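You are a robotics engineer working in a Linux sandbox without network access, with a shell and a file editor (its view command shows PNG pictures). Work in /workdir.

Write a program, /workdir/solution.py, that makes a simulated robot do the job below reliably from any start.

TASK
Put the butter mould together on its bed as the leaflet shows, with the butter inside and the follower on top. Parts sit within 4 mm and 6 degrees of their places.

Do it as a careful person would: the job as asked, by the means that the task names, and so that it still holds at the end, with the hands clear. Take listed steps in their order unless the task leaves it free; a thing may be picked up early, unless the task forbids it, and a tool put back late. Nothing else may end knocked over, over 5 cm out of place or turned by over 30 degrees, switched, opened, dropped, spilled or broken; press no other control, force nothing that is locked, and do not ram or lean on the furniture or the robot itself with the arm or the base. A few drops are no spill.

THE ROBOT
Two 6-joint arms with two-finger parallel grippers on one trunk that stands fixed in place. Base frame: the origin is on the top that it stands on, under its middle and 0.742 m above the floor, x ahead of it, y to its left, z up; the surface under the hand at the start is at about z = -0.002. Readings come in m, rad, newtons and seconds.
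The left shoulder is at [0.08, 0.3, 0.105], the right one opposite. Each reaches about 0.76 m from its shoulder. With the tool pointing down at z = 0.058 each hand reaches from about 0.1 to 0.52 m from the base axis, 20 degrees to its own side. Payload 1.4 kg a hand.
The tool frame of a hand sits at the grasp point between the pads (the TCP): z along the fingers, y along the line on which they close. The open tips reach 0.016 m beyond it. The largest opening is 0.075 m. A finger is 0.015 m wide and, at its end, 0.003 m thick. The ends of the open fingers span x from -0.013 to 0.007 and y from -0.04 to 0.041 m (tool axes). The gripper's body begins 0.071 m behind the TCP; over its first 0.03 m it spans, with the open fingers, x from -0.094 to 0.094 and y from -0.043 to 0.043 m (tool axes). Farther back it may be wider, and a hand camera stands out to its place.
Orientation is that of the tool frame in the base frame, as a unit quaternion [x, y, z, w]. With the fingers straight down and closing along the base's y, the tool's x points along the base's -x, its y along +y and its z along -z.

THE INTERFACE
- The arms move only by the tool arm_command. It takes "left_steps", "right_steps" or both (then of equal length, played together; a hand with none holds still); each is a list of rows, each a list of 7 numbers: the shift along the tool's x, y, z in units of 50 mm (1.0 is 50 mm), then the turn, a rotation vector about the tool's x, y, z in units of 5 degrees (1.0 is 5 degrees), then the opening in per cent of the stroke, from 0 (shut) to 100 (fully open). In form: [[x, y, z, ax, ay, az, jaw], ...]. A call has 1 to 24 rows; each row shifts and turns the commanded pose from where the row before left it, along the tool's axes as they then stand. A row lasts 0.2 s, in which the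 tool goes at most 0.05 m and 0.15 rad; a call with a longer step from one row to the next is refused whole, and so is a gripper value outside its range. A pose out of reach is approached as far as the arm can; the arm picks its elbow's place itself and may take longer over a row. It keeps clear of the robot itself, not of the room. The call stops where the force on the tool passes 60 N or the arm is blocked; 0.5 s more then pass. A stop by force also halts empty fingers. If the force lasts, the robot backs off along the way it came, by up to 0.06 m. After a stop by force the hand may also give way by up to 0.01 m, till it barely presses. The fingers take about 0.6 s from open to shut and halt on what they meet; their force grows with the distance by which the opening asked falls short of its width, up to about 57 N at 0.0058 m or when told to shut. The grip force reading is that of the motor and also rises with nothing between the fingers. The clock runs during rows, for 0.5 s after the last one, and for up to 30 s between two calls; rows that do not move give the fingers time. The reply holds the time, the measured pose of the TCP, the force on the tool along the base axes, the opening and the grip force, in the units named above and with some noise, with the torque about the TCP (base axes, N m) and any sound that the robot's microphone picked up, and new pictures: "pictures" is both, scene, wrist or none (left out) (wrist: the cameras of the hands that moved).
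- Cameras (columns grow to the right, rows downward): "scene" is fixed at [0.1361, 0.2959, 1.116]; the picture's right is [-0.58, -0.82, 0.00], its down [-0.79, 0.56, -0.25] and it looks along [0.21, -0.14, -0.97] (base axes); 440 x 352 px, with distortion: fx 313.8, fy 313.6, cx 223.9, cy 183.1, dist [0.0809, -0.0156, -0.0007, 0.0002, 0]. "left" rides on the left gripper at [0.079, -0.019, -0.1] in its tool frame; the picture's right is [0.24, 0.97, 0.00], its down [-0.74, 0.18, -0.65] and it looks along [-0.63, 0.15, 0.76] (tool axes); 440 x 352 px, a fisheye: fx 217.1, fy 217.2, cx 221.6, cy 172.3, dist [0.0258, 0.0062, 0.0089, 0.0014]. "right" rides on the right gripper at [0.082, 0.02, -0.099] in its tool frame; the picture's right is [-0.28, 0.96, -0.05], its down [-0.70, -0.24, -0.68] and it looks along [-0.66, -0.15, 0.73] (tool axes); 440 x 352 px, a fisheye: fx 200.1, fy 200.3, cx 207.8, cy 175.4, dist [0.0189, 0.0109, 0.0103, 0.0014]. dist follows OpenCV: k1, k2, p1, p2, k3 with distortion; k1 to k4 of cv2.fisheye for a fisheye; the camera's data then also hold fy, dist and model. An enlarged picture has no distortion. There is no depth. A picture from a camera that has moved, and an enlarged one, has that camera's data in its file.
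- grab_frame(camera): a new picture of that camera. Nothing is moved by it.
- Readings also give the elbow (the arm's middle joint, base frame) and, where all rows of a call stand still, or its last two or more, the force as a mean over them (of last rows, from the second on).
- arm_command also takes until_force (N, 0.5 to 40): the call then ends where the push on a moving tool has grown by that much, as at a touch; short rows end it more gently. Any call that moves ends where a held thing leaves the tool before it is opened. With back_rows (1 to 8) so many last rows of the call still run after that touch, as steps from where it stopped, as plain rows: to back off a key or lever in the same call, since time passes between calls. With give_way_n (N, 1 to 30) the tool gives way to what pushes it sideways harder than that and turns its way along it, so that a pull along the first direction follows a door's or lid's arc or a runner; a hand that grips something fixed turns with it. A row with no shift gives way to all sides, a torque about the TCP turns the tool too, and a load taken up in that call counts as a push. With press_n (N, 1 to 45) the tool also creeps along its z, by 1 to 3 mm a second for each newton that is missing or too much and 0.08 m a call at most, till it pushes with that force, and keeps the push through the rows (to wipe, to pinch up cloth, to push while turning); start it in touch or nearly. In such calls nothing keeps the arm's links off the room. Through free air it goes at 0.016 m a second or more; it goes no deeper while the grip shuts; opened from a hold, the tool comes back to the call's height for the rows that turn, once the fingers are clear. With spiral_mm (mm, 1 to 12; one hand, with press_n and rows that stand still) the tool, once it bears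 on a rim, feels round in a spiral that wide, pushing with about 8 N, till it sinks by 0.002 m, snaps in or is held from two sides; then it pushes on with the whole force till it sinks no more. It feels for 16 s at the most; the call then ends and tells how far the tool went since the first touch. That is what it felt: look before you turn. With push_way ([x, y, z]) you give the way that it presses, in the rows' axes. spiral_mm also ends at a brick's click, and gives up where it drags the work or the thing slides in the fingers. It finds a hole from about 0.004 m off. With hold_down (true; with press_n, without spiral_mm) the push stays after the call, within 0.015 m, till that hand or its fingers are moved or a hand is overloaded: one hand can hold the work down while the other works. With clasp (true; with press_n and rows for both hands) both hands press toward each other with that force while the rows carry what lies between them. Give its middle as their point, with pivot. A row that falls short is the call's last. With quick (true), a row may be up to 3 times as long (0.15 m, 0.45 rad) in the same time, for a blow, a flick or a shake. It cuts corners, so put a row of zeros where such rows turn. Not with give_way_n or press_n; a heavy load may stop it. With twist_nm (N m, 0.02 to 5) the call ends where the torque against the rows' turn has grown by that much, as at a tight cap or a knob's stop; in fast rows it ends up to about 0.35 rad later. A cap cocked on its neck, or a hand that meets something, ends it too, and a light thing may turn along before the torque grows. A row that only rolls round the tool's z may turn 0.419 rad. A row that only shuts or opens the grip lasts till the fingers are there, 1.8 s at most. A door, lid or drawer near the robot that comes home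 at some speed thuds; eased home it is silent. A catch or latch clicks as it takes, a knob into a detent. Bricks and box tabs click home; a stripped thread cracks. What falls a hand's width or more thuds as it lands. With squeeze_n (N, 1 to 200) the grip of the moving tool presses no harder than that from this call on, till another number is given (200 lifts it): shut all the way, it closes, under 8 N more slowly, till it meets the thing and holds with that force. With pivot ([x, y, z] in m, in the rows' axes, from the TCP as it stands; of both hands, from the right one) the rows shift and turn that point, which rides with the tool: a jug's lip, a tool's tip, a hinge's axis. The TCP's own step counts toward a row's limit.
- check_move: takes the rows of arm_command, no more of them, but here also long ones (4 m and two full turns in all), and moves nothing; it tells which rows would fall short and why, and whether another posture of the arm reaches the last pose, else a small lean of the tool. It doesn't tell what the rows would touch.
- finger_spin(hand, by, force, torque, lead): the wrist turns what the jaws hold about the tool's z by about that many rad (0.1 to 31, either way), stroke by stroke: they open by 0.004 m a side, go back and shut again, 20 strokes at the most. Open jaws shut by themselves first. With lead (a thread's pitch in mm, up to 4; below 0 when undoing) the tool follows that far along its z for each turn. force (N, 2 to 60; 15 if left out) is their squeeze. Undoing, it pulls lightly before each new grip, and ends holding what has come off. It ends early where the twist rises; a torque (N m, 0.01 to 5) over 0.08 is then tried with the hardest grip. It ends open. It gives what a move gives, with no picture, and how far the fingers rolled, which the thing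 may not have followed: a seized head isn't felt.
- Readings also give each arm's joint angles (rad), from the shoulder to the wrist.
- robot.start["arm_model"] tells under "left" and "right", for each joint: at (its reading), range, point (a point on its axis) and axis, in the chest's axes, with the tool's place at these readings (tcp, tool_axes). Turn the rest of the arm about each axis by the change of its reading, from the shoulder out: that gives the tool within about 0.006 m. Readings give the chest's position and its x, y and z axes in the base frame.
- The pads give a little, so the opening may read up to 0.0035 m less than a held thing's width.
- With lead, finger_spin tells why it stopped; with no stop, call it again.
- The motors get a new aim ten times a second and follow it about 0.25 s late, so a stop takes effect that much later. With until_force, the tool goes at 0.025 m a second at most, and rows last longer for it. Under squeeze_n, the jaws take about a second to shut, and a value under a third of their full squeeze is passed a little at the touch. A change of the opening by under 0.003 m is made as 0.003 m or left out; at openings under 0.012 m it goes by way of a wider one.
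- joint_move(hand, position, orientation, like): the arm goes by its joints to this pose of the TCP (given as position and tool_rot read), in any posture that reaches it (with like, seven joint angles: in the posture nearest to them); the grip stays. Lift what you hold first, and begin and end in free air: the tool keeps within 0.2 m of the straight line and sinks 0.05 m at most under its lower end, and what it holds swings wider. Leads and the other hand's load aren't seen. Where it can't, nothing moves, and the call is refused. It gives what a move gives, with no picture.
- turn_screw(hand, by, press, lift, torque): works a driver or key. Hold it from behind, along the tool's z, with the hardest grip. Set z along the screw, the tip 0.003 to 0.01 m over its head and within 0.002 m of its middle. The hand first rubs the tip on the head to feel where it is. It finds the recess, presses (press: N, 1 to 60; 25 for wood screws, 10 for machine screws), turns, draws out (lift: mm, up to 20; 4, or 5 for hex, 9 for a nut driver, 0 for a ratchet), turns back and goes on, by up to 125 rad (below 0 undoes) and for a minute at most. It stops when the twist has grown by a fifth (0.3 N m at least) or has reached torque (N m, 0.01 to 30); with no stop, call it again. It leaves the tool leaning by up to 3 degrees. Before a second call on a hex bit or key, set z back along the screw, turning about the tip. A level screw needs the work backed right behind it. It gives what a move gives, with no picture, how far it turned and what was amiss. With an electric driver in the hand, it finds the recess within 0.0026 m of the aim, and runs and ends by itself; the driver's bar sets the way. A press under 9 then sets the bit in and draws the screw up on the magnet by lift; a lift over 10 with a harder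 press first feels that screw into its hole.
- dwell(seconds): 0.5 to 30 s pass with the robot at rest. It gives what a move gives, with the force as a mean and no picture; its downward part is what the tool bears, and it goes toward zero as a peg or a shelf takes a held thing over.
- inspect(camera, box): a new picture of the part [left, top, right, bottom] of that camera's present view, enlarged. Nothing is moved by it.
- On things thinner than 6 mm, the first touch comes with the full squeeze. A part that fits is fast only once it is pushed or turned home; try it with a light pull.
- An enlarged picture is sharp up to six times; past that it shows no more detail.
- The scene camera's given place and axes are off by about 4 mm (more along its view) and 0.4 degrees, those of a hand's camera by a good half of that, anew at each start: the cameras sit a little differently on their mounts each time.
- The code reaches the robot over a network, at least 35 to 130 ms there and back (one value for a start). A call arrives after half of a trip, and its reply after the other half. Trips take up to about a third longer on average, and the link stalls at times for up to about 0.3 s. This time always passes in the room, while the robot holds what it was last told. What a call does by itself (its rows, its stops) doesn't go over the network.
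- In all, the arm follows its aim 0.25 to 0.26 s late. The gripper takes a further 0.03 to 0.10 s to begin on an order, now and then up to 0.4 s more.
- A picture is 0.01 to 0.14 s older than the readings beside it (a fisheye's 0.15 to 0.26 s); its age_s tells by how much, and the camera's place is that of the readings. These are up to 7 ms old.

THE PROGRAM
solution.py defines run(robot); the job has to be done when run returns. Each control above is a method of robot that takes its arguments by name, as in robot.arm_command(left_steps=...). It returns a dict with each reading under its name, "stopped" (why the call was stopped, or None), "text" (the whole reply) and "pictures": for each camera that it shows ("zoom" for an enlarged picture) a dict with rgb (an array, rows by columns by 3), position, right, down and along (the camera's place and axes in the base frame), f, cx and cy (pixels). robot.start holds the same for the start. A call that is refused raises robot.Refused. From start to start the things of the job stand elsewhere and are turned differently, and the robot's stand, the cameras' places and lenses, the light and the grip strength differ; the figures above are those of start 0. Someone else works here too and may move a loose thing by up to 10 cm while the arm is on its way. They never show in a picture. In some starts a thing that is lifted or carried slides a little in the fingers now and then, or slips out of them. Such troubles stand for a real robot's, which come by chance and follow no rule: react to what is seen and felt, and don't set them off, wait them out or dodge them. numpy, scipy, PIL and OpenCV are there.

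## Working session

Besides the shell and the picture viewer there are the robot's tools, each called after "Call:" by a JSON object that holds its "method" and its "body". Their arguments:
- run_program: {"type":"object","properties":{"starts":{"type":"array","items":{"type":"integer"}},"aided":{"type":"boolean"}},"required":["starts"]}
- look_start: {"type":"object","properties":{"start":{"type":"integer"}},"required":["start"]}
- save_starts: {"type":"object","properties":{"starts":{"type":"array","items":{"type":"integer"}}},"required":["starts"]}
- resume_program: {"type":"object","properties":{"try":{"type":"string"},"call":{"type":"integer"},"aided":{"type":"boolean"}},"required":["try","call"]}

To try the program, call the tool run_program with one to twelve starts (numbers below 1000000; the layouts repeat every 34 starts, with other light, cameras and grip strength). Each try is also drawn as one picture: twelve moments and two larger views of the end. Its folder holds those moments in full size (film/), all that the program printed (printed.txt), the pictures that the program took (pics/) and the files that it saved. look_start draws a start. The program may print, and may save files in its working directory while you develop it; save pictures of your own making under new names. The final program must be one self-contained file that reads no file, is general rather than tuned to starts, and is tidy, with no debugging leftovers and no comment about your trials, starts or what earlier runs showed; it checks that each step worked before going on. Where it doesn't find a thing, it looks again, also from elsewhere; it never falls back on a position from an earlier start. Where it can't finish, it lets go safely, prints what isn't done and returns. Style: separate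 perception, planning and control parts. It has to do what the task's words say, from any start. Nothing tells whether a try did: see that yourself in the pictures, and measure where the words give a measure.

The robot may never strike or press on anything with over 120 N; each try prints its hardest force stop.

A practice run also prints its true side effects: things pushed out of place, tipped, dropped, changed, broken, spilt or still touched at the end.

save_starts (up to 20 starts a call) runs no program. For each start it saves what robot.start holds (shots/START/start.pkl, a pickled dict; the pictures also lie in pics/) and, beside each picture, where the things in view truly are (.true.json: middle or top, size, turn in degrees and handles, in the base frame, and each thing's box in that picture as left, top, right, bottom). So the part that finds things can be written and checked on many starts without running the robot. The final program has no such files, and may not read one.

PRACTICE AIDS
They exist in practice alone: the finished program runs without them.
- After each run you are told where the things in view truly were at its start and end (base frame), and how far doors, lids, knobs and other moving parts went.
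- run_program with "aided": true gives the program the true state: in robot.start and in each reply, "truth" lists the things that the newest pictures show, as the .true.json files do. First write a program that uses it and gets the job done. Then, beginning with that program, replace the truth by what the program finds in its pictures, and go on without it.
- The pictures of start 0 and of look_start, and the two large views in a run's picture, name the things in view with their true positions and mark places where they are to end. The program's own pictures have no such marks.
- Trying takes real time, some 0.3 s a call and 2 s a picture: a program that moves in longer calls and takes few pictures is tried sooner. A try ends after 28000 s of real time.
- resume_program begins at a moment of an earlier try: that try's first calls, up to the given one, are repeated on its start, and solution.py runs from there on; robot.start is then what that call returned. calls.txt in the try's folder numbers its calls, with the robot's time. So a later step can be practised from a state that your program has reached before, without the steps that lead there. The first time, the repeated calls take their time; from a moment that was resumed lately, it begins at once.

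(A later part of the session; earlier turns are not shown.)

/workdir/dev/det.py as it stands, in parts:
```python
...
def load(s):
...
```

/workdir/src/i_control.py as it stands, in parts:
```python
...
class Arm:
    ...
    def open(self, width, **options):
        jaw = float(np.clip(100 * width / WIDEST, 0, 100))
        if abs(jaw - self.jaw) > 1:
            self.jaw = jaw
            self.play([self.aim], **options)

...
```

```bash
cd /workdir && wc -l src/*.py && cat src/i_control.py
```

```text
   196 src/a_head.py
   236 src/b_shapes.py
   223 src/c_kit.py
   265 src/d_vision.py
   367 src/e_search.py
   543 src/f_scene.py
   176 src/g_room.py
   514 src/h_route.py
   208 src/i_control.py
   416 src/j_job.py
  3144 total


# ======================================================================================
# Control
# ======================================================================================

def strides(start, goal, length, angle):
    """Poses that lead evenly to the goal, in steps of at most this length and angle."""
    step = twist_between(start, goal)
    count = int(max(norm(step[:3]) / length, norm(step[3:]) / angle)) + 1
    return [blend(start, goal, k / count) for k in range(1, count)] + [goal]


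class Arm:
    """Moves one arm. The soft joints stop short of their aim, so the aim is set ahead by a lead."""

    ROW_UNITS = np.array([0.05] * 3 + [5 * DEG] * 3)
    MOST_LEAD = np.array([6 * MM, 6 * MM, 8 * MM] + [1.5 * DEG] * 3)
    STIFFNESS = np.array([80, 80, 80, 10, 10, 10])      # N m for a radian, of each joint
    FRICTION = np.array([0.2, 0.42, 0.33, 0.22, 0.25, 0.21]) * DEG      # how far short of its aim a joint stops
    BUTTER_STIFFNESS = 1.85 / MM     # of a grip on it

    def __init__(self, robot, limb, limbs):
        self.robot, self.limb, self.limbs = robot, limb, limbs
        self.aim, self.jaw = limb.stance.read, 100.0
        self.rebase()

    def braced(self, q):
        """The aims with which the joints bear the held part in these postures."""
        if not self.limb.held:
            return q
        heights = self.limb.kin.forward(q[..., None, :] + 1e-4 * np.eye(7, 6))[..., 2, :] @ self.limb.held.local[:, 3]
        return q + 9.81 * self.limb.load * (heights[..., :6] - heights[..., 6:]) / 1e-4 / self.STIFFNESS

    def rebase(self):
        """Counts from where the tool has come to rest."""
        self.target, self.lead = self.limb.stance.read, np.zeros(6)

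    def aim_for(self, q, coming_from):
        """The aim with which the free arm comes to rest in a posture."""
        return self.limb.kin.forward(self.braced(q) + self.FRICTION * np.tanh((q - coming_from) / (0.15 * DEG)))

    def settle(self, before):
        """Makes good the drift of the robot's own record of the aim, after a free move from the given aim."""
        self.rebase()
        likely = self.aim_for(*self.limb.kin.solve(np.array([self.target, self.target @ inverse(self.aim) @ before])))
        self.aim = blend(self.aim, likely, np.clip(size_of(twist_between(self.aim, likely)) / (5 * MM), 0.5, 1))

    def play(self, aims, **options):
        kin = self.limb.kin
        aims = [aim if aim is self.aim else kin.forward(np.clip(kin.solve(aim), *kin.limits())) for aim in aims]
        aims = [aim for a, b in zip([self.aim] + aims, aims) for aim in strides(a, b, 0.048, 0.148)]
        for first in range(0, len(aims), 24):
            some = np.array([self.aim, *aims[first:first + 24]])
            rows = [[*map(float, step), self.jaw] for step in twist_between(some[:-1], some[1:]).round(9) / self.ROW_UNITS]
            try:
                reply = self.robot.arm_command(**{self.limb.hand + "_steps": rows}, **options)
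            except self.robot.Refused as refusal:
                self.rebase()
                raise Trouble(str(refusal))
            for limb in self.limbs.values():
                limb.update(reply)
            fault = reply["stopped"] or "out of reach" in reply["text"] and "a pose was out of reach"
            self.aim = self.limb.reading(reply) if fault else some[-1]
            if reply["stopped"] or size_of(twist_between(self.aim, some[-1])) > 12 * MM:
                self.rebase()
                raise Trouble(fault)
        return reply

    def sweep(self, postures, pace=1.0):
        """Runs through joint readings, with a soft start and end."""
        kin = self.limb.kin
        poses = kin.forward(np.clip(self.braced(postures), *kin.limits()))
        poses[0] = self.aim
        steps = twist_between(poses[:-1], poses[1:])
        clock = np.append(0, np.cumsum(np.maximum(norm(steps[:, :3]) / 0.04, norm(steps[:, 3:]) / 0.14) + 1e-9)) / pace
        count = int(clock[-1]) + 3
        speeds = np.minimum(np.minimum(np.arange(count) + 1, count - np.arange(count)), 3)
        places = np.interp(np.cumsum(speeds) / speeds.sum() * clock[-1], clock, np.arange(len(poses))) - 1e-9
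        aims = [blend(poses[int(at)], poses[int(at) + 1], at % 1) for at in places]
        self.play(aims + aims[-1:])
        debug("swept", self.limb.hand, len(aims), md(twist_between(self.aim, self.limb.stance.read)))
        self.settle(aims[-3])

    def visit(self, postures):
        """Goes straight from one joint reading to the next."""
        stops = [self.limb.kin.solve(self.limb.stance.read)] + postures
        self.sweep(np.concatenate([np.linspace(a, b, 30) for a, b in zip(stops, stops[1:])]))

    def travel(self, path, pace=1.0):
        """Follows a planned path of true postures."""
        limb, kin = self.limb, self.limb.kin
        knots = np.linspace(0, len(path) - 1, 7).astype(int)
        offsets = kin.solve(np.array([limb.stance.read, *map(limb.reading_for, kin.forward(path[knots[1:]]))])) - path[knots]
        self.sweep(path + np.transpose([np.interp(np.arange(len(path)), knots, column) for column in offsets.T]), pace)

    def miss(self):
        """From the reading to the target, along and about the world's axes."""
        read = self.limb.stance.read
        return np.append(self.target[:3, 3] - read[:3, 3], rotvec(self.target @ inverse(read)))

    def steer(self, target, tries, within, speed=0.008):
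        self.target, miss = target, np.zeros(6)
        for _ in range(tries):
            plain = self.aim_for(*self.limb.kin.solve(np.array([target, self.limb.stance.read])))
            aim = pose(turn(*self.lead[3:])[:3, :3] @ plain[:3, :3], plain[:3, 3] + self.lead[:3])
            self.play(strides(self.aim, aim, speed, 8 * speed) + [aim])
            before, miss = miss, self.miss()
            gain = 0.35 if before[:3] @ miss[:3] < 0 else np.clip(size_of(miss) / (3.5 * MM), 0.35, 1)
            self.lead = np.clip(self.lead + gain * miss, -self.MOST_LEAD, self.MOST_LEAD)
            debug("steer", md(miss), md(self.lead))
            if size_of(miss) < within:
                break

    def glide(self, tool, within=np.inf):
        """Goes straight to a true pose through free air."""
        self.steer(self.limb.reading_for(tool), 5, within, 0.012)
        debug("glide", md(self.miss()), md(self.lead), REC.last[self.limb.hand + "_wrist_force"])
        if norm(self.miss()[:3]) > within + 7 * MM:
            raise Trouble("the %s hand is held up" % self.limb.hand)

    def ease(self, tool, stride=0.008):
        """Leads the tool to a true pose through light touches; False where something stops it."""
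        start, goal = self.target, self.limb.reading_for(tool)
        way = goal[:3, 3] - start[:3, 3]
        count = int(norm(way) / stride) + 1
        for k in range(1, count + 1):
            self.steer(blend(start, goal, k / count), 3 if k == count else 1, 1.0 * MM, 0.005)
            debug("ease", k, count, md(self.miss()), md(self.lead), REC.last[self.limb.hand + "_wrist_force"])
            if norm(self.miss()[:3]) > 5.5 * MM and not self.wiggle():
                return False
        return True

    def wiggle(self):
        """Rocks the tool while it goes on pushing; True if that has freed it."""
        way, aim = unit(self.miss()[:3]), self.aim
        rocks = []
        for k in range(14):
            size = np.sin(np.pi * (k + 1) / 14)
            aside, about = (np.sin(k * rate + np.arange(3) * 2.1) * size for rate in (1.1, 0.75))
            rocks.append(shift(*np.cross(way, aside) * 6 * MM) @ aim @ turn(*about * 1.5 * DEG))
        self.play(rocks)
        debug("wiggle", md(self.miss()), REC.last[self.limb.hand + "_wrist_force"])
        return norm(self.miss()[:3]) < 4 * MM

    def relax(self):
        """Takes the push off whatever the tool touches."""
        self.lead = np.zeros(6)
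        self.steer(self.limb.stance.read, 1, np.inf)

    def open(self, width, **options):
        jaw = float(np.clip(100 * width / WIDEST, 0, 100))
        if abs(jaw - self.jaw) > 1:
            self.jaw = jaw
            self.play([self.aim], **options)

    def shut(self, squeeze):
        self.jaw = 0.0
        self.play([self.aim] * 3, squeeze_n=squeeze)
        self.await_fingers()

    def pinch(self, span, width, force):
        """Grips butter with up to this force. The fingers first meet it at the span; its width as felt is given back.

        Told to shut, the jaws would go in steps of 3 mm, which is too coarse. So they touch it ever deeper, from
        an open start each time, and are told to shut only to keep their grip. As they overdo any closing that
        is still due when they touch, a little less than a whole number of millimetres is asked of them.
        """
        depth = 2.3 * MM
        for _ in range(8):
            start = self.notch(span + 4 * MM)
            goal = start - np.floor((start - width + depth) / MM) * MM
            felt = self.feel(goal + 0.25 * MM, 4)[1]
            debug("pinch", width / MM, (width - goal) / MM, self.limb.stance.opening / MM, felt)
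            width, depth = goal + felt / self.BUTTER_STIFFNESS, force / self.BUTTER_STIFFNESS
            if felt > force - 1.5:
                break
            with contextlib.suppress(Trouble):
                self.relax()
        self.shut(float(np.clip(felt - 2.3, 1, 5)))
        return width

    def notch(self, width):
        """Opens the jaws to about this width, and finds their setting more finely than it can be read.

        They travel in whole millimetres, so each order for a half shows on which side of a guess they stand.
        """
        setting = self.feel(width, 2)[0]
        for step, doubt in ((3.5, 0.16), (-3.5, 0.08), (3.5, 0.04)):
            setting += step * MM
            setting += np.sign(self.feel(setting, 1)[0] - setting) * (0.5 - doubt) * MM
        return setting

    def feel(self, width, readings):
        """Sends the jaws to an opening; gives the opening that they reach and their force."""
        self.jaw = float(min(100 * width / WIDEST, 100))
        with contextlib.suppress(Trouble):      # the robot may take a faint touch for a slip
            self.play([self.aim] * 2, squeeze_n=200)
        replies = [self.robot.dwell(seconds=0.5) for _ in range(readings)]
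        return np.mean([[reply[self.limb.hand + name] for name in ("_grip_width", "_finger_force")] for reply in replies], axis=0)

    def await_fingers(self):
        for _ in range(8):
            before = self.limb.stance.opening
            self.play([self.aim])
            if before - self.limb.stance.opening < MM:
                break
        debug("shut", self.limb.stance.opening / MM, REC.last[self.limb.hand + "_finger_force"])
```

```bash
cd /workdir && cat src/j_job.py
```

```text
# ======================================================================================
# The job
# ======================================================================================

class Hands:
    """What the two arms do together: look at things, and take, place and push them."""

    OVERVIEW = dict(right=[(0.2, -0.1, 1.33, 1.42, 0, 0), (0.45, -0.2, 1.25, 1.4, -0.55, 1.5)],
                    left=[(0.5, -0.1, 1.33, 1.42, 0, 0), (1.2, -0.25, 1.6, 1.4, 0.6, -1.85)])
    MORE_VIEWS = [("left", (-0.35, -0.1, 1.4, 1.4, 0.7, -1.15)), ("left", (0.5, -0.1, 1.4, 1.4, 0.6, -1.5)),
                  ("right", (0.9, -0.1, 1.35, 1.4, -0.6, 1.3)), ("left", (0.0, -0.2, 1.3, 1.2, 0.0, 0.0))]

    def __init__(self, robot):
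        self.limbs = {hand: Limb(hand, robot.start) for hand in HANDS}
        self.arms = {limb: Arm(robot, limb, self.limbs) for limb in self.limbs.values()}
        self.cameras = Cameras(robot, self.limbs)
        self.scene = Scene(self.cameras)
        self.mould = Mould(self.scene)
        self.butter_slips = 0       # each makes the next grip on it firmer
        self.butter_lack = 0.0      # how much narrower it feels than it looks

    def other(self, limb):
        return next(other for other in self.arms if other is not limb)

    def room(self, limb):
        other = self.other(limb)
        return Room(self.scene, limb, limb.held, Room(self.scene, other).bulk([other.posture], other.stance.opening, other.cargo))

    def travel(self, limb, posture):
        debug("travel", limb.hand, posture)
        self.arms[limb].travel(self.room(limb).path(posture, limb.stance.opening, limb.cargo), 0.8 if limb.held else 1.0)

    # ---- looking ----

    def survey(self):
        """The first look round, from high postures that are safe before anything is known."""
        scene, cameras = self.scene, self.cameras
        for hand, postures in self.OVERVIEW.items():
            self.arms[self.limbs[hand]].visit(postures)
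            cameras.measure_mount(hand)
        points = area(scene.WORK_MIDDLE, scene.WORK_RADIUS, scene.level)
        pictures = [cameras.mosaic(name, points) for name in cameras.lenses]
        for hand, posture in self.MORE_VIEWS:
            self.arms[self.limbs[hand]].visit([posture])
            pictures.append(cameras.mosaic(hand, points))
            debug_save("survey", (scene, pictures), None)
            scene.survey(pictures)
            debug("survey", scene.missing(), scene.kit.scale)
            if scene.holder and scene.of_kind("leaflet"):
                break
            pictures = pictures[-2:] + [cameras.mosaic("scene", points)]

    def explore(self):
        """Looks for what is missing, closely, where the table has not been seen well."""
        points, weights = self.scene.blind_spots()
        free = [limb for limb in self.arms if not limb.held]
        for limb in sorted(free, key=lambda limb: norm(points - limb.kin.foot) @ weights):
            posture, quality = self.room(limb).lookout(points, weights, 0.27, other_eye=self.cameras.fixed.local[:3, 3], inertia=0)
            weights = weights * (1 - 0.8 * quality)
            with contextlib.suppress(*MISHAPS):
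                self.post(limb, posture)
        around = np.concatenate([points + step for step in 0.04 * np.vstack([np.eye(3), -np.eye(3)[:2]])])
        pictures = [self.cameras.mosaic(name, around) for name in ["scene"] + [limb.hand for limb in free]]
        debug_save("survey", (self.scene, pictures), self.scene.kit)
        self.scene.survey(pictures)
        debug("explored", self.scene.missing())

    def post(self, limb, posture):
        """Takes an empty hand to a posture from which it is to look."""
        if norm(posture - limb.posture) > 0.01:
            self.travel(limb, posture)
        self.arms[limb].open(WIDEST)

    def watch(self, leg, postures, points):
        """Sends the idle arm out of the way, to where its camera sees the points."""
        idle, stance = self.other(leg.limb), self.other(leg.limb).stance
        taken = Room(self.scene, leg.limb).bulk(postures + [leg.limb.posture], WIDEST)
        self.post(idle, self.room(idle).lookout(points, np.ones(len(points)), 0.33, taken, self.cameras.fixed.local[:3, 3])[0])
        if idle.stance is not stance:
            self.scene.register(self.cameras.whole(idle.hand))

    def locate(self, part, limb, site=None, shifts=4, turns=3):
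        doubt = level_doubt(part, (shifts, shifts, shifts / 2), turns)
        if part is limb.held:
            into = carry(inverse(part.local) @ inverse(PAD))
            askew = np.arccos(np.abs(part.local[1, :3]).max()) / DEG * (part.kind not in ("pin", "follower"))
            doubt = into @ spread((shifts, 0.7, shifts), (1 + askew / 2, 2 * turns, 1.5 + askew / 4)) @ into.T
        if not self.scene.locate(part, limb, doubt, site):
            raise Trouble("the %s is not where it was" % part.kind)

    def examine(self, parts):
        """Looks at some parts from the best places that the hands can take; gives those that were not seen."""
        points = np.concatenate([apply(part.world, part.shape.corners[::5]) for part in parts])
        points = points[points[:, 2] >= np.median(points[:, 2])] + 0.004 * UP
        limbs = sorted(self.arms, key=lambda limb: norm(points.mean(0) - limb.kin.foot))
        for limb in limbs:
            with contextlib.suppress(*MISHAPS):
                self.post(limb, self.room(limb).lookout(points, np.ones(len(points)), 0.24, None, self.cameras.fixed.local[:3, 3], 0)[0])
        return [part for part in parts if not any(self.scene.locate(part, limb, level_doubt(part, shifts, 0.7 * shifts))
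                                                  for limb, shifts in zip(limbs, (2.5, 5)))]

    # ---- handling ----

    def fetch(self, leg):
        """Picks a part up; False if it lies so far from where it was thought to that a new plan is needed."""
        part, limb = leg.part, leg.limb
        self.watch(leg, leg.postures(leg.spot.track) + leg.postures(self.mould.way_out(part)), apply(leg.spot.track[1], dots(part.shape)))
        if not self.grasp(leg):
            return False
        lift = self.mould.way_out(part)
        limb.take(part)
        self.arms[limb].glide(lift[0] @ inverse(lift[1]) @ limb.tool, 5 * MM)
        self.locate(part, limb)
        slide = (limb.tool @ inverse(leg.grip) - part.world)[2, 3]
        if part.kind == "butter" and slide > 4 * MM:
            self.butter_slips += 1
            self.arms[limb].glide(shift(z=slide) @ lift[1] @ leg.grip)
            self.release(limb)
        return part is limb.held

    def grasp(self, leg):
        """Closes in on a part, looking on the way, and shuts the fingers on it; False if it has moved too far."""
        part, limb, arm = leg.part, leg.limb, self.arms[leg.limb]
        planned, room = part.world @ leg.grip, Room(self.scene, limb, part)
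        openings = np.minimum(leg.width + 2 * np.array([0.011, 0.007, FINGER_GAP]), WIDEST)
        self.travel(limb, limb.kin.solve(planned @ shift(z=-APPROACH)))
        arm.open(max(limb.stance.opening, openings[0]))
        for back, shifts, turns, within in ((0.028, 4, 3, 2 * MM), (0, 2, 2, 1.2 * MM)):
            self.locate(part, limb, shifts=shifts, turns=turns)
            tool = part.world @ leg.grip
            if size_of(twist_between(planned, tool), 0.05) > 0.012 or room.margin(limb.kin.solve(tool @ shift(z=-back))) < 0:
                return False
            arm.open(max(openings, key=lambda opening: min(room.clearance(limb.kin.solve(tool)[None], opening)[0][0], 0.004)))
            if not back and limb.stance.opening < leg.width + 2 * FINGER_GAP:
                arm.glide(tool @ shift(z=-0.02), 0.7 * MM)
            arm.glide(tool @ shift(z=-back), within)
        if norm(arm.miss()[:3]) > 2 * MM:
            arm.relax()
        if part.kind in ("side", "end") and 0.8 < abs(leg.grip[1, 1]) < 0.995 and lean(part.world) < 15 * DEG:
            self.square_up(leg)
        if part.kind == "butter":
            width = np.ptp(part.shape.blocks[0, np.abs(leg.grip[:3, 1]).argmax()])
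            self.butter_lack = width - arm.pinch(leg.width, width - self.butter_lack, min(6.7 + 0.5 * self.butter_slips, 8))
        else:
            arm.shut(200)
        if not -11 * MM < limb.stance.opening - leg.width < 3 * MM or limb.stance.opening < 3 * MM:
            raise Trouble("the fingers missed the %s" % part.kind)
        return True

    def square_up(self, leg):
        """Leans a board over on its foot till it is square to fingers that have come at it askew."""
        arm, part, closing = self.arms[leg.limb], leg.part, leg.grip[:3, 1]
        leaning, tips = part.local @ turn(x=np.arctan(closing[2] / closing[1])), apply(leg.grip, (0, 0, 0.01))
        arm.open(leg.width + 2 * MM)
        arm.glide(shift(*(apply(leaning, tips) - apply(part.local, tips))) @ part.local @ leg.grip @ shift(z=0.006), 2 * MM)
        part.local = leaning

    def deliver(self, leg):
        """Leads the held part along its track and lets it go there, unless it has shifted so that a new plan is needed."""
        part, limb, arm, track = leg.part, leg.limb, self.arms[leg.limb], leg.spot.track
        self.watch(leg, leg.postures(track), apply(track[1], dots(part.shape)))
        if self.mould.entered(part)[0] is None:
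            self.travel(limb, limb.kin.solve(track[0] @ inverse(part.local)))
        for _ in range(1 if part.kind == "bar" else 2):
            self.locate(part, limb, track[-1])
            if size_of(twist_between(leg.grip, inverse(part.local)), 0.06) > 6 * MM:
                return None
            if leg.relay:
                return self.take_over(leg.relay)
            arm.glide(track[0] @ inverse(part.local), 2 * MM)
            arm.glide(track[1] @ inverse(part.local), 1.2 * MM)
            self.locate(part, limb, track[-1], 1.5, 1)
            arm.glide(track[1] @ inverse(part.local), 1.0 * MM)
            through = all(arm.ease(where @ inverse(part.local)) for where in track[2:])
            arm.relax()
            seen = self.scene.locate(part, limb, level_doubt(part, 1.5, 1.5)) or part.kind != "butter"
            away, angle = self.mould.offset(part, track[-1])
            debug("placed", part.kind, through, away / MM, angle / DEG)
            if seen and norm(away) < (6 if len(track) == 3 else 4 if through else 2.5) * MM and angle < 6 * DEG:
                return self.release(limb)
            if part.kind != "bar":
                arm.glide(shift(*(track[0] - track[-1])[:3, 3]) @ track[-1] @ inverse(part.local))
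        raise Trouble("the %s does not go in" % part.kind)

    def draw_out(self, part):
        """Pulls a held bar out of the mortise that it is in."""
        limb, out = next(limb for limb in self.arms if limb.held is part), self.mould.entered(part)[1]
        if part.kind == "bar" and out is not None:
            if not self.arms[limb].ease(part.world @ shift(out) @ self.scene.kit.at(-128) @ inverse(part.local)):
                raise Trouble("the bar does not come out")

    def take_over(self, leg):
        """Takes a part out of the other hand."""
        giver = self.other(leg.limb)
        if self.grasp(leg):
            giver.let_go()
            leg.limb.take(leg.part)
            self.withdraw(giver)
            self.locate(leg.part, leg.limb)

    def withdraw(self, limb):
        self.arms[limb].open(limb.stance.opening + 2 * FINGER_GAP + 2 * MM)
        self.arms[limb].glide(limb.tool @ shift(z=-APPROACH))

    def release(self, limb):
        part = limb.held
        limb.let_go()
        self.withdraw(limb)
        seat = self.mould.entered(part)[0]
        if seat is not None and part.kind != "bar":
            self.mould.align(part, seat)
        self.locate(part, limb, shifts=3, turns=2)
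        debug("released", part.kind, [(self.mould.offset(part, seat)[0] / MM, self.mould.offset(part, seat)[1] / DEG) for seat in [seat] if seat is not None])

    def push(self, leg):
        """Pushes a part along a track with shut fingers."""
        part, limb, arm, track = leg.part, leg.limb, self.arms[leg.limb], leg.spot.track
        run_up = inverse(track[0]) @ part.local
        self.watch(leg, leg.postures(track) + leg.postures(track[:2]), apply(track[-1], dots(part.shape)))
        arm.shut(200)
        self.travel(limb, limb.kin.solve(track[0] @ leg.grip @ shift(z=-APPROACH)))
        self.locate(part, limb)
        if norm(twist_between(track[0] @ run_up, part.local)[:3]) > 6 * MM:
            return
        arm.glide(track[0] @ leg.grip, 1.5 * MM)
        all(arm.ease(where @ leg.grip) for where in track[2:])
        arm.relax()
        part.local = limb.tool @ inverse(leg.grip) @ blend(np.eye(4), run_up, -0.3)
        arm.glide(limb.tool @ inverse(leg.grip) @ inverse(run_up) @ leg.grip)
        arm.glide(limb.tool @ shift(z=-APPROACH))
        self.locate(part, limb)
        debug("pushed", md(twist_between(track[-1], part.local)))

    def back_off(self, limb):
        """Frees a hand from where a step broke off."""
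        arm, part = self.arms[limb], limb.held
        arm.relax()
        arm.await_fingers()
        if part and not limb.still_holds():
            limb.let_go()
            self.scene.lose(part)
            self.butter_slips += part.kind == "butter"
        if limb.held:
            lift = self.mould.way_out(part)
            if gaps_between(self.room(limb).bodies, apply(limb.tool, limb.cargo)).min() < 0.01 or part.centre[2] < 0.05:
                arm.glide(lift[0] @ inverse(lift[1]) @ limb.tool)
            self.locate(part, limb, shifts=8, turns=10)
        elif self.room(limb).clearance(limb.posture[None], limb.stance.opening)[0][0] < 0.01:
            arm.open(limb.stance.opening + 2 * FINGER_GAP * (arm.jaw == 0))
            arm.glide(limb.tool @ shift(z=-APPROACH))


class Job:
    """Looks, plans and moves, one carry at a time, till every part has been seen in its seat."""

    MOST_STEPS, MOST_SETBACKS, MOST_LOOKS = 100, 10, 8

    def __init__(self, robot):
        self.hands = Hands(robot)
        self.scene, self.mould, self.planner = self.hands.scene, self.hands.mould, Planner(self.hands.scene)
        self.part, self.goals = None, []        # what is being handled, and where it is to go
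        self.offers = 0                         # how often it has been taken there with the present grip
        self.block_place = None                 # where the pin holder belongs, if it had to be moved
        self.looks, self.pushes, self.checked = 4, {}, False

    def run(self):
        try:
            self.hands.survey()
            for _ in range(self.MOST_STEPS) if self.scene.bed else ():
                if not self.attempt():
                    break
        except MISHAPS as trouble:
            print("Stopped: %s." % trouble)
        finally:
            self.finish()

    def attempt(self):
        """Does one step, or recovers from it; False when there is no more to do."""
        try:
            return self.step()
        except MISHAPS as trouble:
            debug("TROUBLE", trouble if isinstance(trouble, Trouble) else traceback.format_exc())
            self.planner.whim += 1
            self.recover()
            if self.planner.whim > self.MOST_SETBACKS:
                raise trouble
            return True

    def recover(self):
        for limb in self.hands.arms:
            limb.setbacks.append(limb.posture)
            with contextlib.suppress(*MISHAPS):
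                self.hands.back_off(limb)
        if self.part in self.scene.bodies and not self.part.parent:
            self.check_on(self.part)
        self.looks = 3 * bool(self.scene.lost)

    def check_on(self, body):
        if self.hands.examine([body]):
            self.scene.lose(body)
            self.looks = 3

    def step(self):
        if self.part and self.part.parent:
            return self.bring()
        self.part = None
        self.mould.straighten()
        strays = [body for body in self.scene.bodies if body.misses > 1 and body.kind in Kit.MASSES]
        kind = next((kind for kind in self.mould.undone() if not self.past_mending(kind)), None)
        if strays and kind:
            self.check_on(strays[0])
        elif self.scene.missing() and (self.looks > 0 or kind and not self.waiting(kind)):
            if self.looks <= -self.MOST_LOOKS:
                return False
            self.looks -= 1
            self.hands.explore()
        elif kind:
            self.checked = False
            self.advance(kind)
        elif self.block_place is not None and self.scene.of_kind("block"):
            goals = [from_above(shift(x, y) @ self.block_place, 100 * np.hypot(x, y))
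                     for x, y in itertools.product((-0.015, 0, 0.015), repeat=2)]
            if self.carry(self.planner.carry(self.scene.of_kind("block")[0], goals, True), goals):
                self.block_place = None
        elif not self.checked:
            self.checked = True
            self.hands.examine([part for part in self.scene.bodies if part.kind != "butter" and self.mould.entered(part)[0] is not None])
        else:
            return False
        return True

    def waiting(self, kind):
        return [part for part in self.scene.of_kind(kind) if not self.mould.sits(part)]

    def past_mending(self, kind):
        """Tells whether parts are built in by later ones and have already been pushed in vain."""
        order = list(self.scene.kit.seats())
        later = [part for other in order[order.index(kind) + 1:] for part in self.scene.of_kind(other)]
        return any(map(self.mould.sits, later)) and all(self.pushes.get(part, 0) >= 2 for part in self.waiting(kind))

    def advance(self, kind):
        """Does one step toward filling the seats of one kind."""
        mould, planner = self.mould, self.planner
        parts = [part for part in self.waiting(kind) if mould.litters(part) and planner.whim < 3] or self.waiting(kind)
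        for part in parts:
            seat, out = mould.entered(part)
            if seat is None or mould.stands_free(part) or kind == "bar" and out > 37 * self.scene.kit.mm:
                continue
            if self.pushes.get(part, 0) < 2:
                self.part, self.pushes[part] = part, self.pushes.get(part, 0) + 1
                leg = planner.push_home(part)
                if leg:
                    debug("PUSH", kind, out / MM, leg.limb.hand, leg.cost)
                    return self.hands.push(leg)
        leg = planner.cheapest([planner.carry(part, mould.ways_in(part)) for part in parts])
        cost = leg.cost if leg else np.inf
        for part in parts if cost > planner.DEAR else ():
            shove = planner.shove(part, cost)
            if shove:
                debug("SHOVE", kind, cost, shove.cost, shove.limb.hand, part.world, shove.spot.track[-1])
                self.part = part
                return self.hands.push(shove)
            clearing = planner.clearing(part, mould.ways_in(part), cost)
            if clearing:
                debug("CLEAR", kind, cost, clearing[0].part.kind)
                if clearing[0].part.kind == "block" and self.block_place is None:
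                    self.block_place = clearing[0].part.local
                return self.carry(*clearing)
        self.part = parts[0]
        return self.carry(leg, leg and mould.ways_in(leg.part))

    def carry(self, leg, goals):
        if not leg:
            raise Trouble("the hands cannot get at what comes next")
        debug("LEG", leg.part.kind, leg.limb.hand, leg.cost, leg.grip, leg.part.world, leg.spot.track[-1])
        self.part, self.goals, self.offers = leg.part, goals, 0
        return self.hands.fetch(leg) and self.bring()

    def bring(self):
        """Takes the held part toward its goals; where that keeps failing, it is set down for a new grip."""
        self.offers += 1
        threaded = self.part.kind == "bar" and self.mould.entered(self.part)[0] is not None
        goals = self.mould.ways_in(self.part) if threaded else self.goals
        leg = self.offers < 4 + 2 * threaded and self.planner.carry(self.part, goals, threaded) or self.set_down()
        debug("BRING", bool(leg.relay), leg.cost, leg.grip, leg.spot.track[-1])
        self.pushes.pop(self.part, None)
        self.hands.deliver(leg)
        if self.mould.entered(self.part)[0] is not None:
            self.planner.whim = 0
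        return True

    def set_down(self):
        self.hands.draw_out(self.part)
        for rest in (self.scene.kit.rests(self.part.kind)[0], None):
            leg = self.planner.carry(self.part, self.planner.free_spots(self.part, rest=rest), True)
            if leg:
                return leg
        raise Trouble("there is no place to set the %s down" % self.part.kind)

    def finish(self):
        """Leaves the hands empty and clear, and tells what is not done."""
        for limb in self.hands.arms if self.scene.bed else ():
            with contextlib.suppress(*MISHAPS):
                if limb.held:
                    self.hands.deliver(self.set_down())
            with contextlib.suppress(*MISHAPS):
                if limb.held and self.mould.entered(limb.held)[0] is not None:
                    self.hands.release(limb)
                self.hands.back_off(limb)
        for limb in [limb for limb in self.hands.arms if not limb.held] * 2 if self.scene.bed else ():
            with contextlib.suppress(*MISHAPS):
                self.hands.post(limb, np.array(self.hands.OVERVIEW[limb.hand][0]))
        undone = self.mould.undone() if self.scene.bed else list(self.scene.kit.seats())
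        print("Not in place: %s." % ", ".join(undone) if undone else "The mould is put together.")
```

```bash
cd /workdir && cat cfg.json; ls -t dev | head -8; cat dev/$(python -c "import json;print(json.load(open('cfg.json'))['hook'])"); cat dev/h_lift.py; cat pl.sh; cat mk.sh; cat dev/harness.py
```

```text
{"hook":"h_pos.py","steps":0,"n":40,"d":3.8}
h_pos.py
h_air.py
h_lift.py
h_time.py
h_deep.py
harness.py
bw.py
h_wedge.py
H=job.hands;S=job.scene
while not S.of_kind('butter'): H.explore()
p=S.of_kind('butter')[0];w=53*S.kit.scale
plan=lambda: job.planner.carry(p,job.mould.ways_in(p))
leg=plan();arm=H.arms[leg.limb];h=leg.limb.hand
debug('LEG',h,leg.cost,leg.grip,leg.width/MM,w,np.arccos(np.abs(leg.grip[:3,1]).max())/DEG)
class Done(Exception): pass
D=[]
def trial(*a):
    rnd=np.random.default_rng(0);W=w
    def cmd(xs,m=1,**k):
        r=REC.arm_command(**{h+'_steps':[[0,0,0,0,0,0,float(min(100,100*x/75))] for x in xs]},**k)
        q=[REC.dwell(seconds=.5) for _ in range(m)] or [r]
        return [np.mean([a[h+'_grip_width'] for a in q])/MM,np.mean([a[h+'_finger_force'] for a in q]),int(bool(r['stopped']))]
    for k in range(cfg['n']):
        st=arm.notch((W+4)*MM)/MM;off=.25 if k<cfg['n']*.75 else -.25;goal=st-np.floor(st-W+(cfg['d'] if k else 2))
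        b=cmd([goal+off,goal+1.45,goal+1.45],2)
        c=cmd([0]*3,1,squeeze_n=max(b[1]-2.3,1)) if k%2 and b[1]>3 else [0,0,0]
        D.append((off,W,goal,b,c))
        W+=.6*np.clip(b[0]+np.interp(b[1],(0,2.8,4.6,8.7,20),(0,1.4,2.1,3.1,4))-W,-3,1)*(b[0]<goal+2)
    cmd([75,75]);json.dump(D,open('deep.json','w'))
    raise Done
for a in H.arms.values(): a.pinch=trial
try:
    while not H.grasp(leg): leg=plan();h=leg.limb.hand
except Done: pass
H=job.hands;S=job.scene
while not S.of_kind('butter'): H.explore()
p=S.of_kind('butter')[0]
def plan(k):
    ways=[g for g in grips(S.kit,'butter',job.planner.figure,1) if g[0][2,2]<-.7]
    best=Router(S,p,ways).best(job.mould.way_out(p),[from_above(p.world)])
    if k>=cfg['n']//2:
        ways=[g for g in ways if abs(np.arccos(np.abs(g[0][:3,1]).max())/DEG-(10,19)[k%2])<2]
        best=Router(S,p,ways).best(job.mould.way_out(p),[from_above(p.world)]) or best
    return best
home=p.world
for k in range(cfg['n']):
    H.butter_slips=cfg['v'][k*len(cfg['v'])//cfg['n']]
    try:
        leg=plan(k)
        while not H.grasp(leg): leg=plan(k)
    except Trouble as e: debug('LIFT grasp',str(e)[:40])
    limb=leg.limb;arm=H.arms[limb];h=limb.hand
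    op=lambda: REC.last[h+'_grip_width']/MM
    F=lambda: REC.last[h+'_finger_force']
    o=['skew',int(np.arccos(np.abs(leg.grip[:3,1]).max())/DEG+.5),'lack',H.butter_lack/MM,op(),F()]
    z0=REC.last[h+'_wrist_force'][2];T=limb.tool;limb.take(p);g0=p.local.copy()
    try:
        arm.glide(shift(z=.018)@T);o+=['up',op(),F(),'fz',REC.last[h+'_wrist_force'][2]-z0]
        arm.play([arm.aim]*20);o+=['wait',op(),F()]
        H.locate(p,limb);sl=md(twist_between(inverse(g0),inverse(p.local)));o+=['slide',sl[2],sl[4]]
        arm.glide(shift(z=.001)@home@inverse(p.local) if np.abs(leg.grip[:3,1]).max()>.995 else shift(*(home-T@p.local)[:2,3],max(-sl[2],0)*MM+.004)@T)
    except Trouble as e: o+=['LEFT',str(e)[:20]]
    debug('LIFT',*o)
    limb.let_go();arm.open(WIDEST);arm.glide(T@shift(z=-.05));p.local=T@inverse(leg.grip);H.locate(p,limb)
    H.butter_lack=0
for s in "$@"; do echo == $s; grep -E "pinch|LIFT|FAIL" runs/${s/_/_start}/log.txt | awk '/pinch/{printf "%.1f:%.1f ", $(NF-2),$NF; next}{$1="";$2="";print}' | sed -E 's/([0-9]\.[0-9])[0-9]+/\1/g; s/ up .* wait//' | cut -c1-170; done
#!/bin/bash
# usage: mk.sh '{"resume":"runs/../ck_0123.pkl","until":"end"}'
cd /workdir; echo "${1:-{\}}" > cfg.json; cat src/*.py dev/harness.py dev/main.py > solution.py; python -c "import ast;ast.parse(open('solution.py').read())"

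# ---------------- dev harness ----------------
import glob, pickle, time, os, json, io, traceback, zlib
np.set_printoptions(precision=2,suppress=True,linewidth=200)
_KITS={}
class _P(pickle.Pickler):
    def persistent_id(s,o):
        if isinstance(o,type) and globals().get(o.__name__) is o and o.__name__ not in('Rotation','ConvexHull'): return ('cls',o.__name__)
        if isinstance(o,Rec): return ('robot',)
        if s.kit is not None:
            if o is s.kit: return ('kit',float(o.scale))
            if isinstance(o,Shape):
                for k,v in s.kit.shapes.items():
                    if v is o: return ('shape',float(s.kit.scale),k)
    def reducer_override(s,o):
        if isinstance(o,Picture):
            d={k:v for k,v in o.__dict__.items() if k not in('smooth','ground')}
            return (_PicMaker,(),d)
        return NotImplemented
class _PicMaker:
    def __setstate__(s,d):
        s.__dict__.update(d);s.smooth=cv2.GaussianBlur(s.rgb.astype(np.uint16)<<8,(0,0),0.7);s.__class__=Picture
class _U(pickle.Unpickler):
    def persistent_load(s,p):
        if p[0]=='cls': return globals()[p[1]]
        if p[0]=='robot': return REC
        if p[1] not in _KITS: _KITS[p[1]]=Kit(p[1])
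        return _KITS[p[1]] if p[0]=='kit' else _KITS[p[1]].shapes[p[2]]
def save(path,o,kit=None):
    b=io.BytesIO();p=_P(b);p.kit=kit;p.dump(o);open(path,'wb').write(zlib.compress(b.getvalue(),1))
Hands.butter_slips=0;Hands.butter_lack=0.0;Limb.setbacks=[];Scene.facings={};Kinematics.offsets=np.zeros(6);Shape.hue=Hue(WHITE)
def restore(path):
    o=_U(io.BytesIO(zlib.decompress(open(path,'rb').read()))).load();S=o[0] if isinstance(o,tuple) else getattr(o,'scene',None)
    if isinstance(S,Scene):
        for a,b in zip(S.cameras.stand,robot_stand()): a.shape=b.shape
    return o
class Rec:
    def __init__(s,robot,n=0):
        s.r=robot;s.start=robot.start;s.Refused=robot.Refused;s.n=n;s.t=robot.start.get('time',0);s.t0=time.time();s.log=open('log.txt','w',buffering=1);s.truths=[(0,robot.start.get('truth'))];s.k=0;s.wait=0
    def __getattr__(s,name):
        f=getattr(s.r,name)
        def call(**k):
            t=time.time();r=f(**k);s.n+=1;s.wait+=time.time()-t;s.t=r.get('time',s.t);s.last=r
            if r.get('truth'): s.truths.append((s.n,r['truth']))
            if r.get('stopped'): debug('STOPPED',r['stopped'])
            if name=='arm_command' and any(w in r['text'] for w in ('short','reach','clear')): debug('TEXT',*[l for l in r['text'].split('\n') if any(w in l for w in ('short','reach','clear'))])
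            for key in r:
                if 'sound' in key and r[key]: debug('SOUND',r[key])
            return r
        return call
REC=None;VERB=[];QUIET={'ev','seek','leaf','top'}
def fmt(x):
    if isinstance(x,(float,np.floating)): return '%.2f'%x
    if isinstance(x,np.ndarray) and x.shape==(4,4): return '<%s>'%' '.join('%.1f'%v for v in [*x[:3,3]/MM,*rotvec(x)/DEG])
    if isinstance(x,(np.ndarray,tuple,list)): return '['+' '.join(fmt(v) for v in x)+']'
    return str(x)
def md(t): return np.asarray(t)/np.array([MM]*3+[DEG]*3)
def debug(tag,*a):
    if REC is None:
        if tag in VERB or 'all' in VERB: print(tag,*map(fmt,a))
    elif tag not in QUIET: print(REC.n,'%.0f'%(time.time()-REC.t0),tag,*map(fmt,a),file=REC.log)
def debug_save(tag,o,kit):
    if REC is not None: save('%s_%04d.pkl'%(tag,REC.n),o,kit)
def _cal_state(s,d):
    s.__dict__.update(d)
    if 'lessons' in d: return
    s.lessons={};k=0
    for i,((q,lin,*_),rows) in enumerate(zip(d['seen'],d['rows'])):
        v=d['values'][k:k+len(rows)];k+=len(rows);read=s.kin.forward(q);J=s.kin.jacobian(q)
        unitp=J*np.array([0,1,1.5,4,4,4])*2*DEG*(read[2,:3]@J[:3]);load=(lin[:,12:18]*unitp).sum()/(unitp**2).sum()
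        u,R=s.features(read,load)
        if len(rows): s.lessons[i]=np.column_stack([R[:len(rows),:6],rows@R[:,6:],v-rows@u])
    s.digest()
Calibration.__setstate__=_cal_state
```

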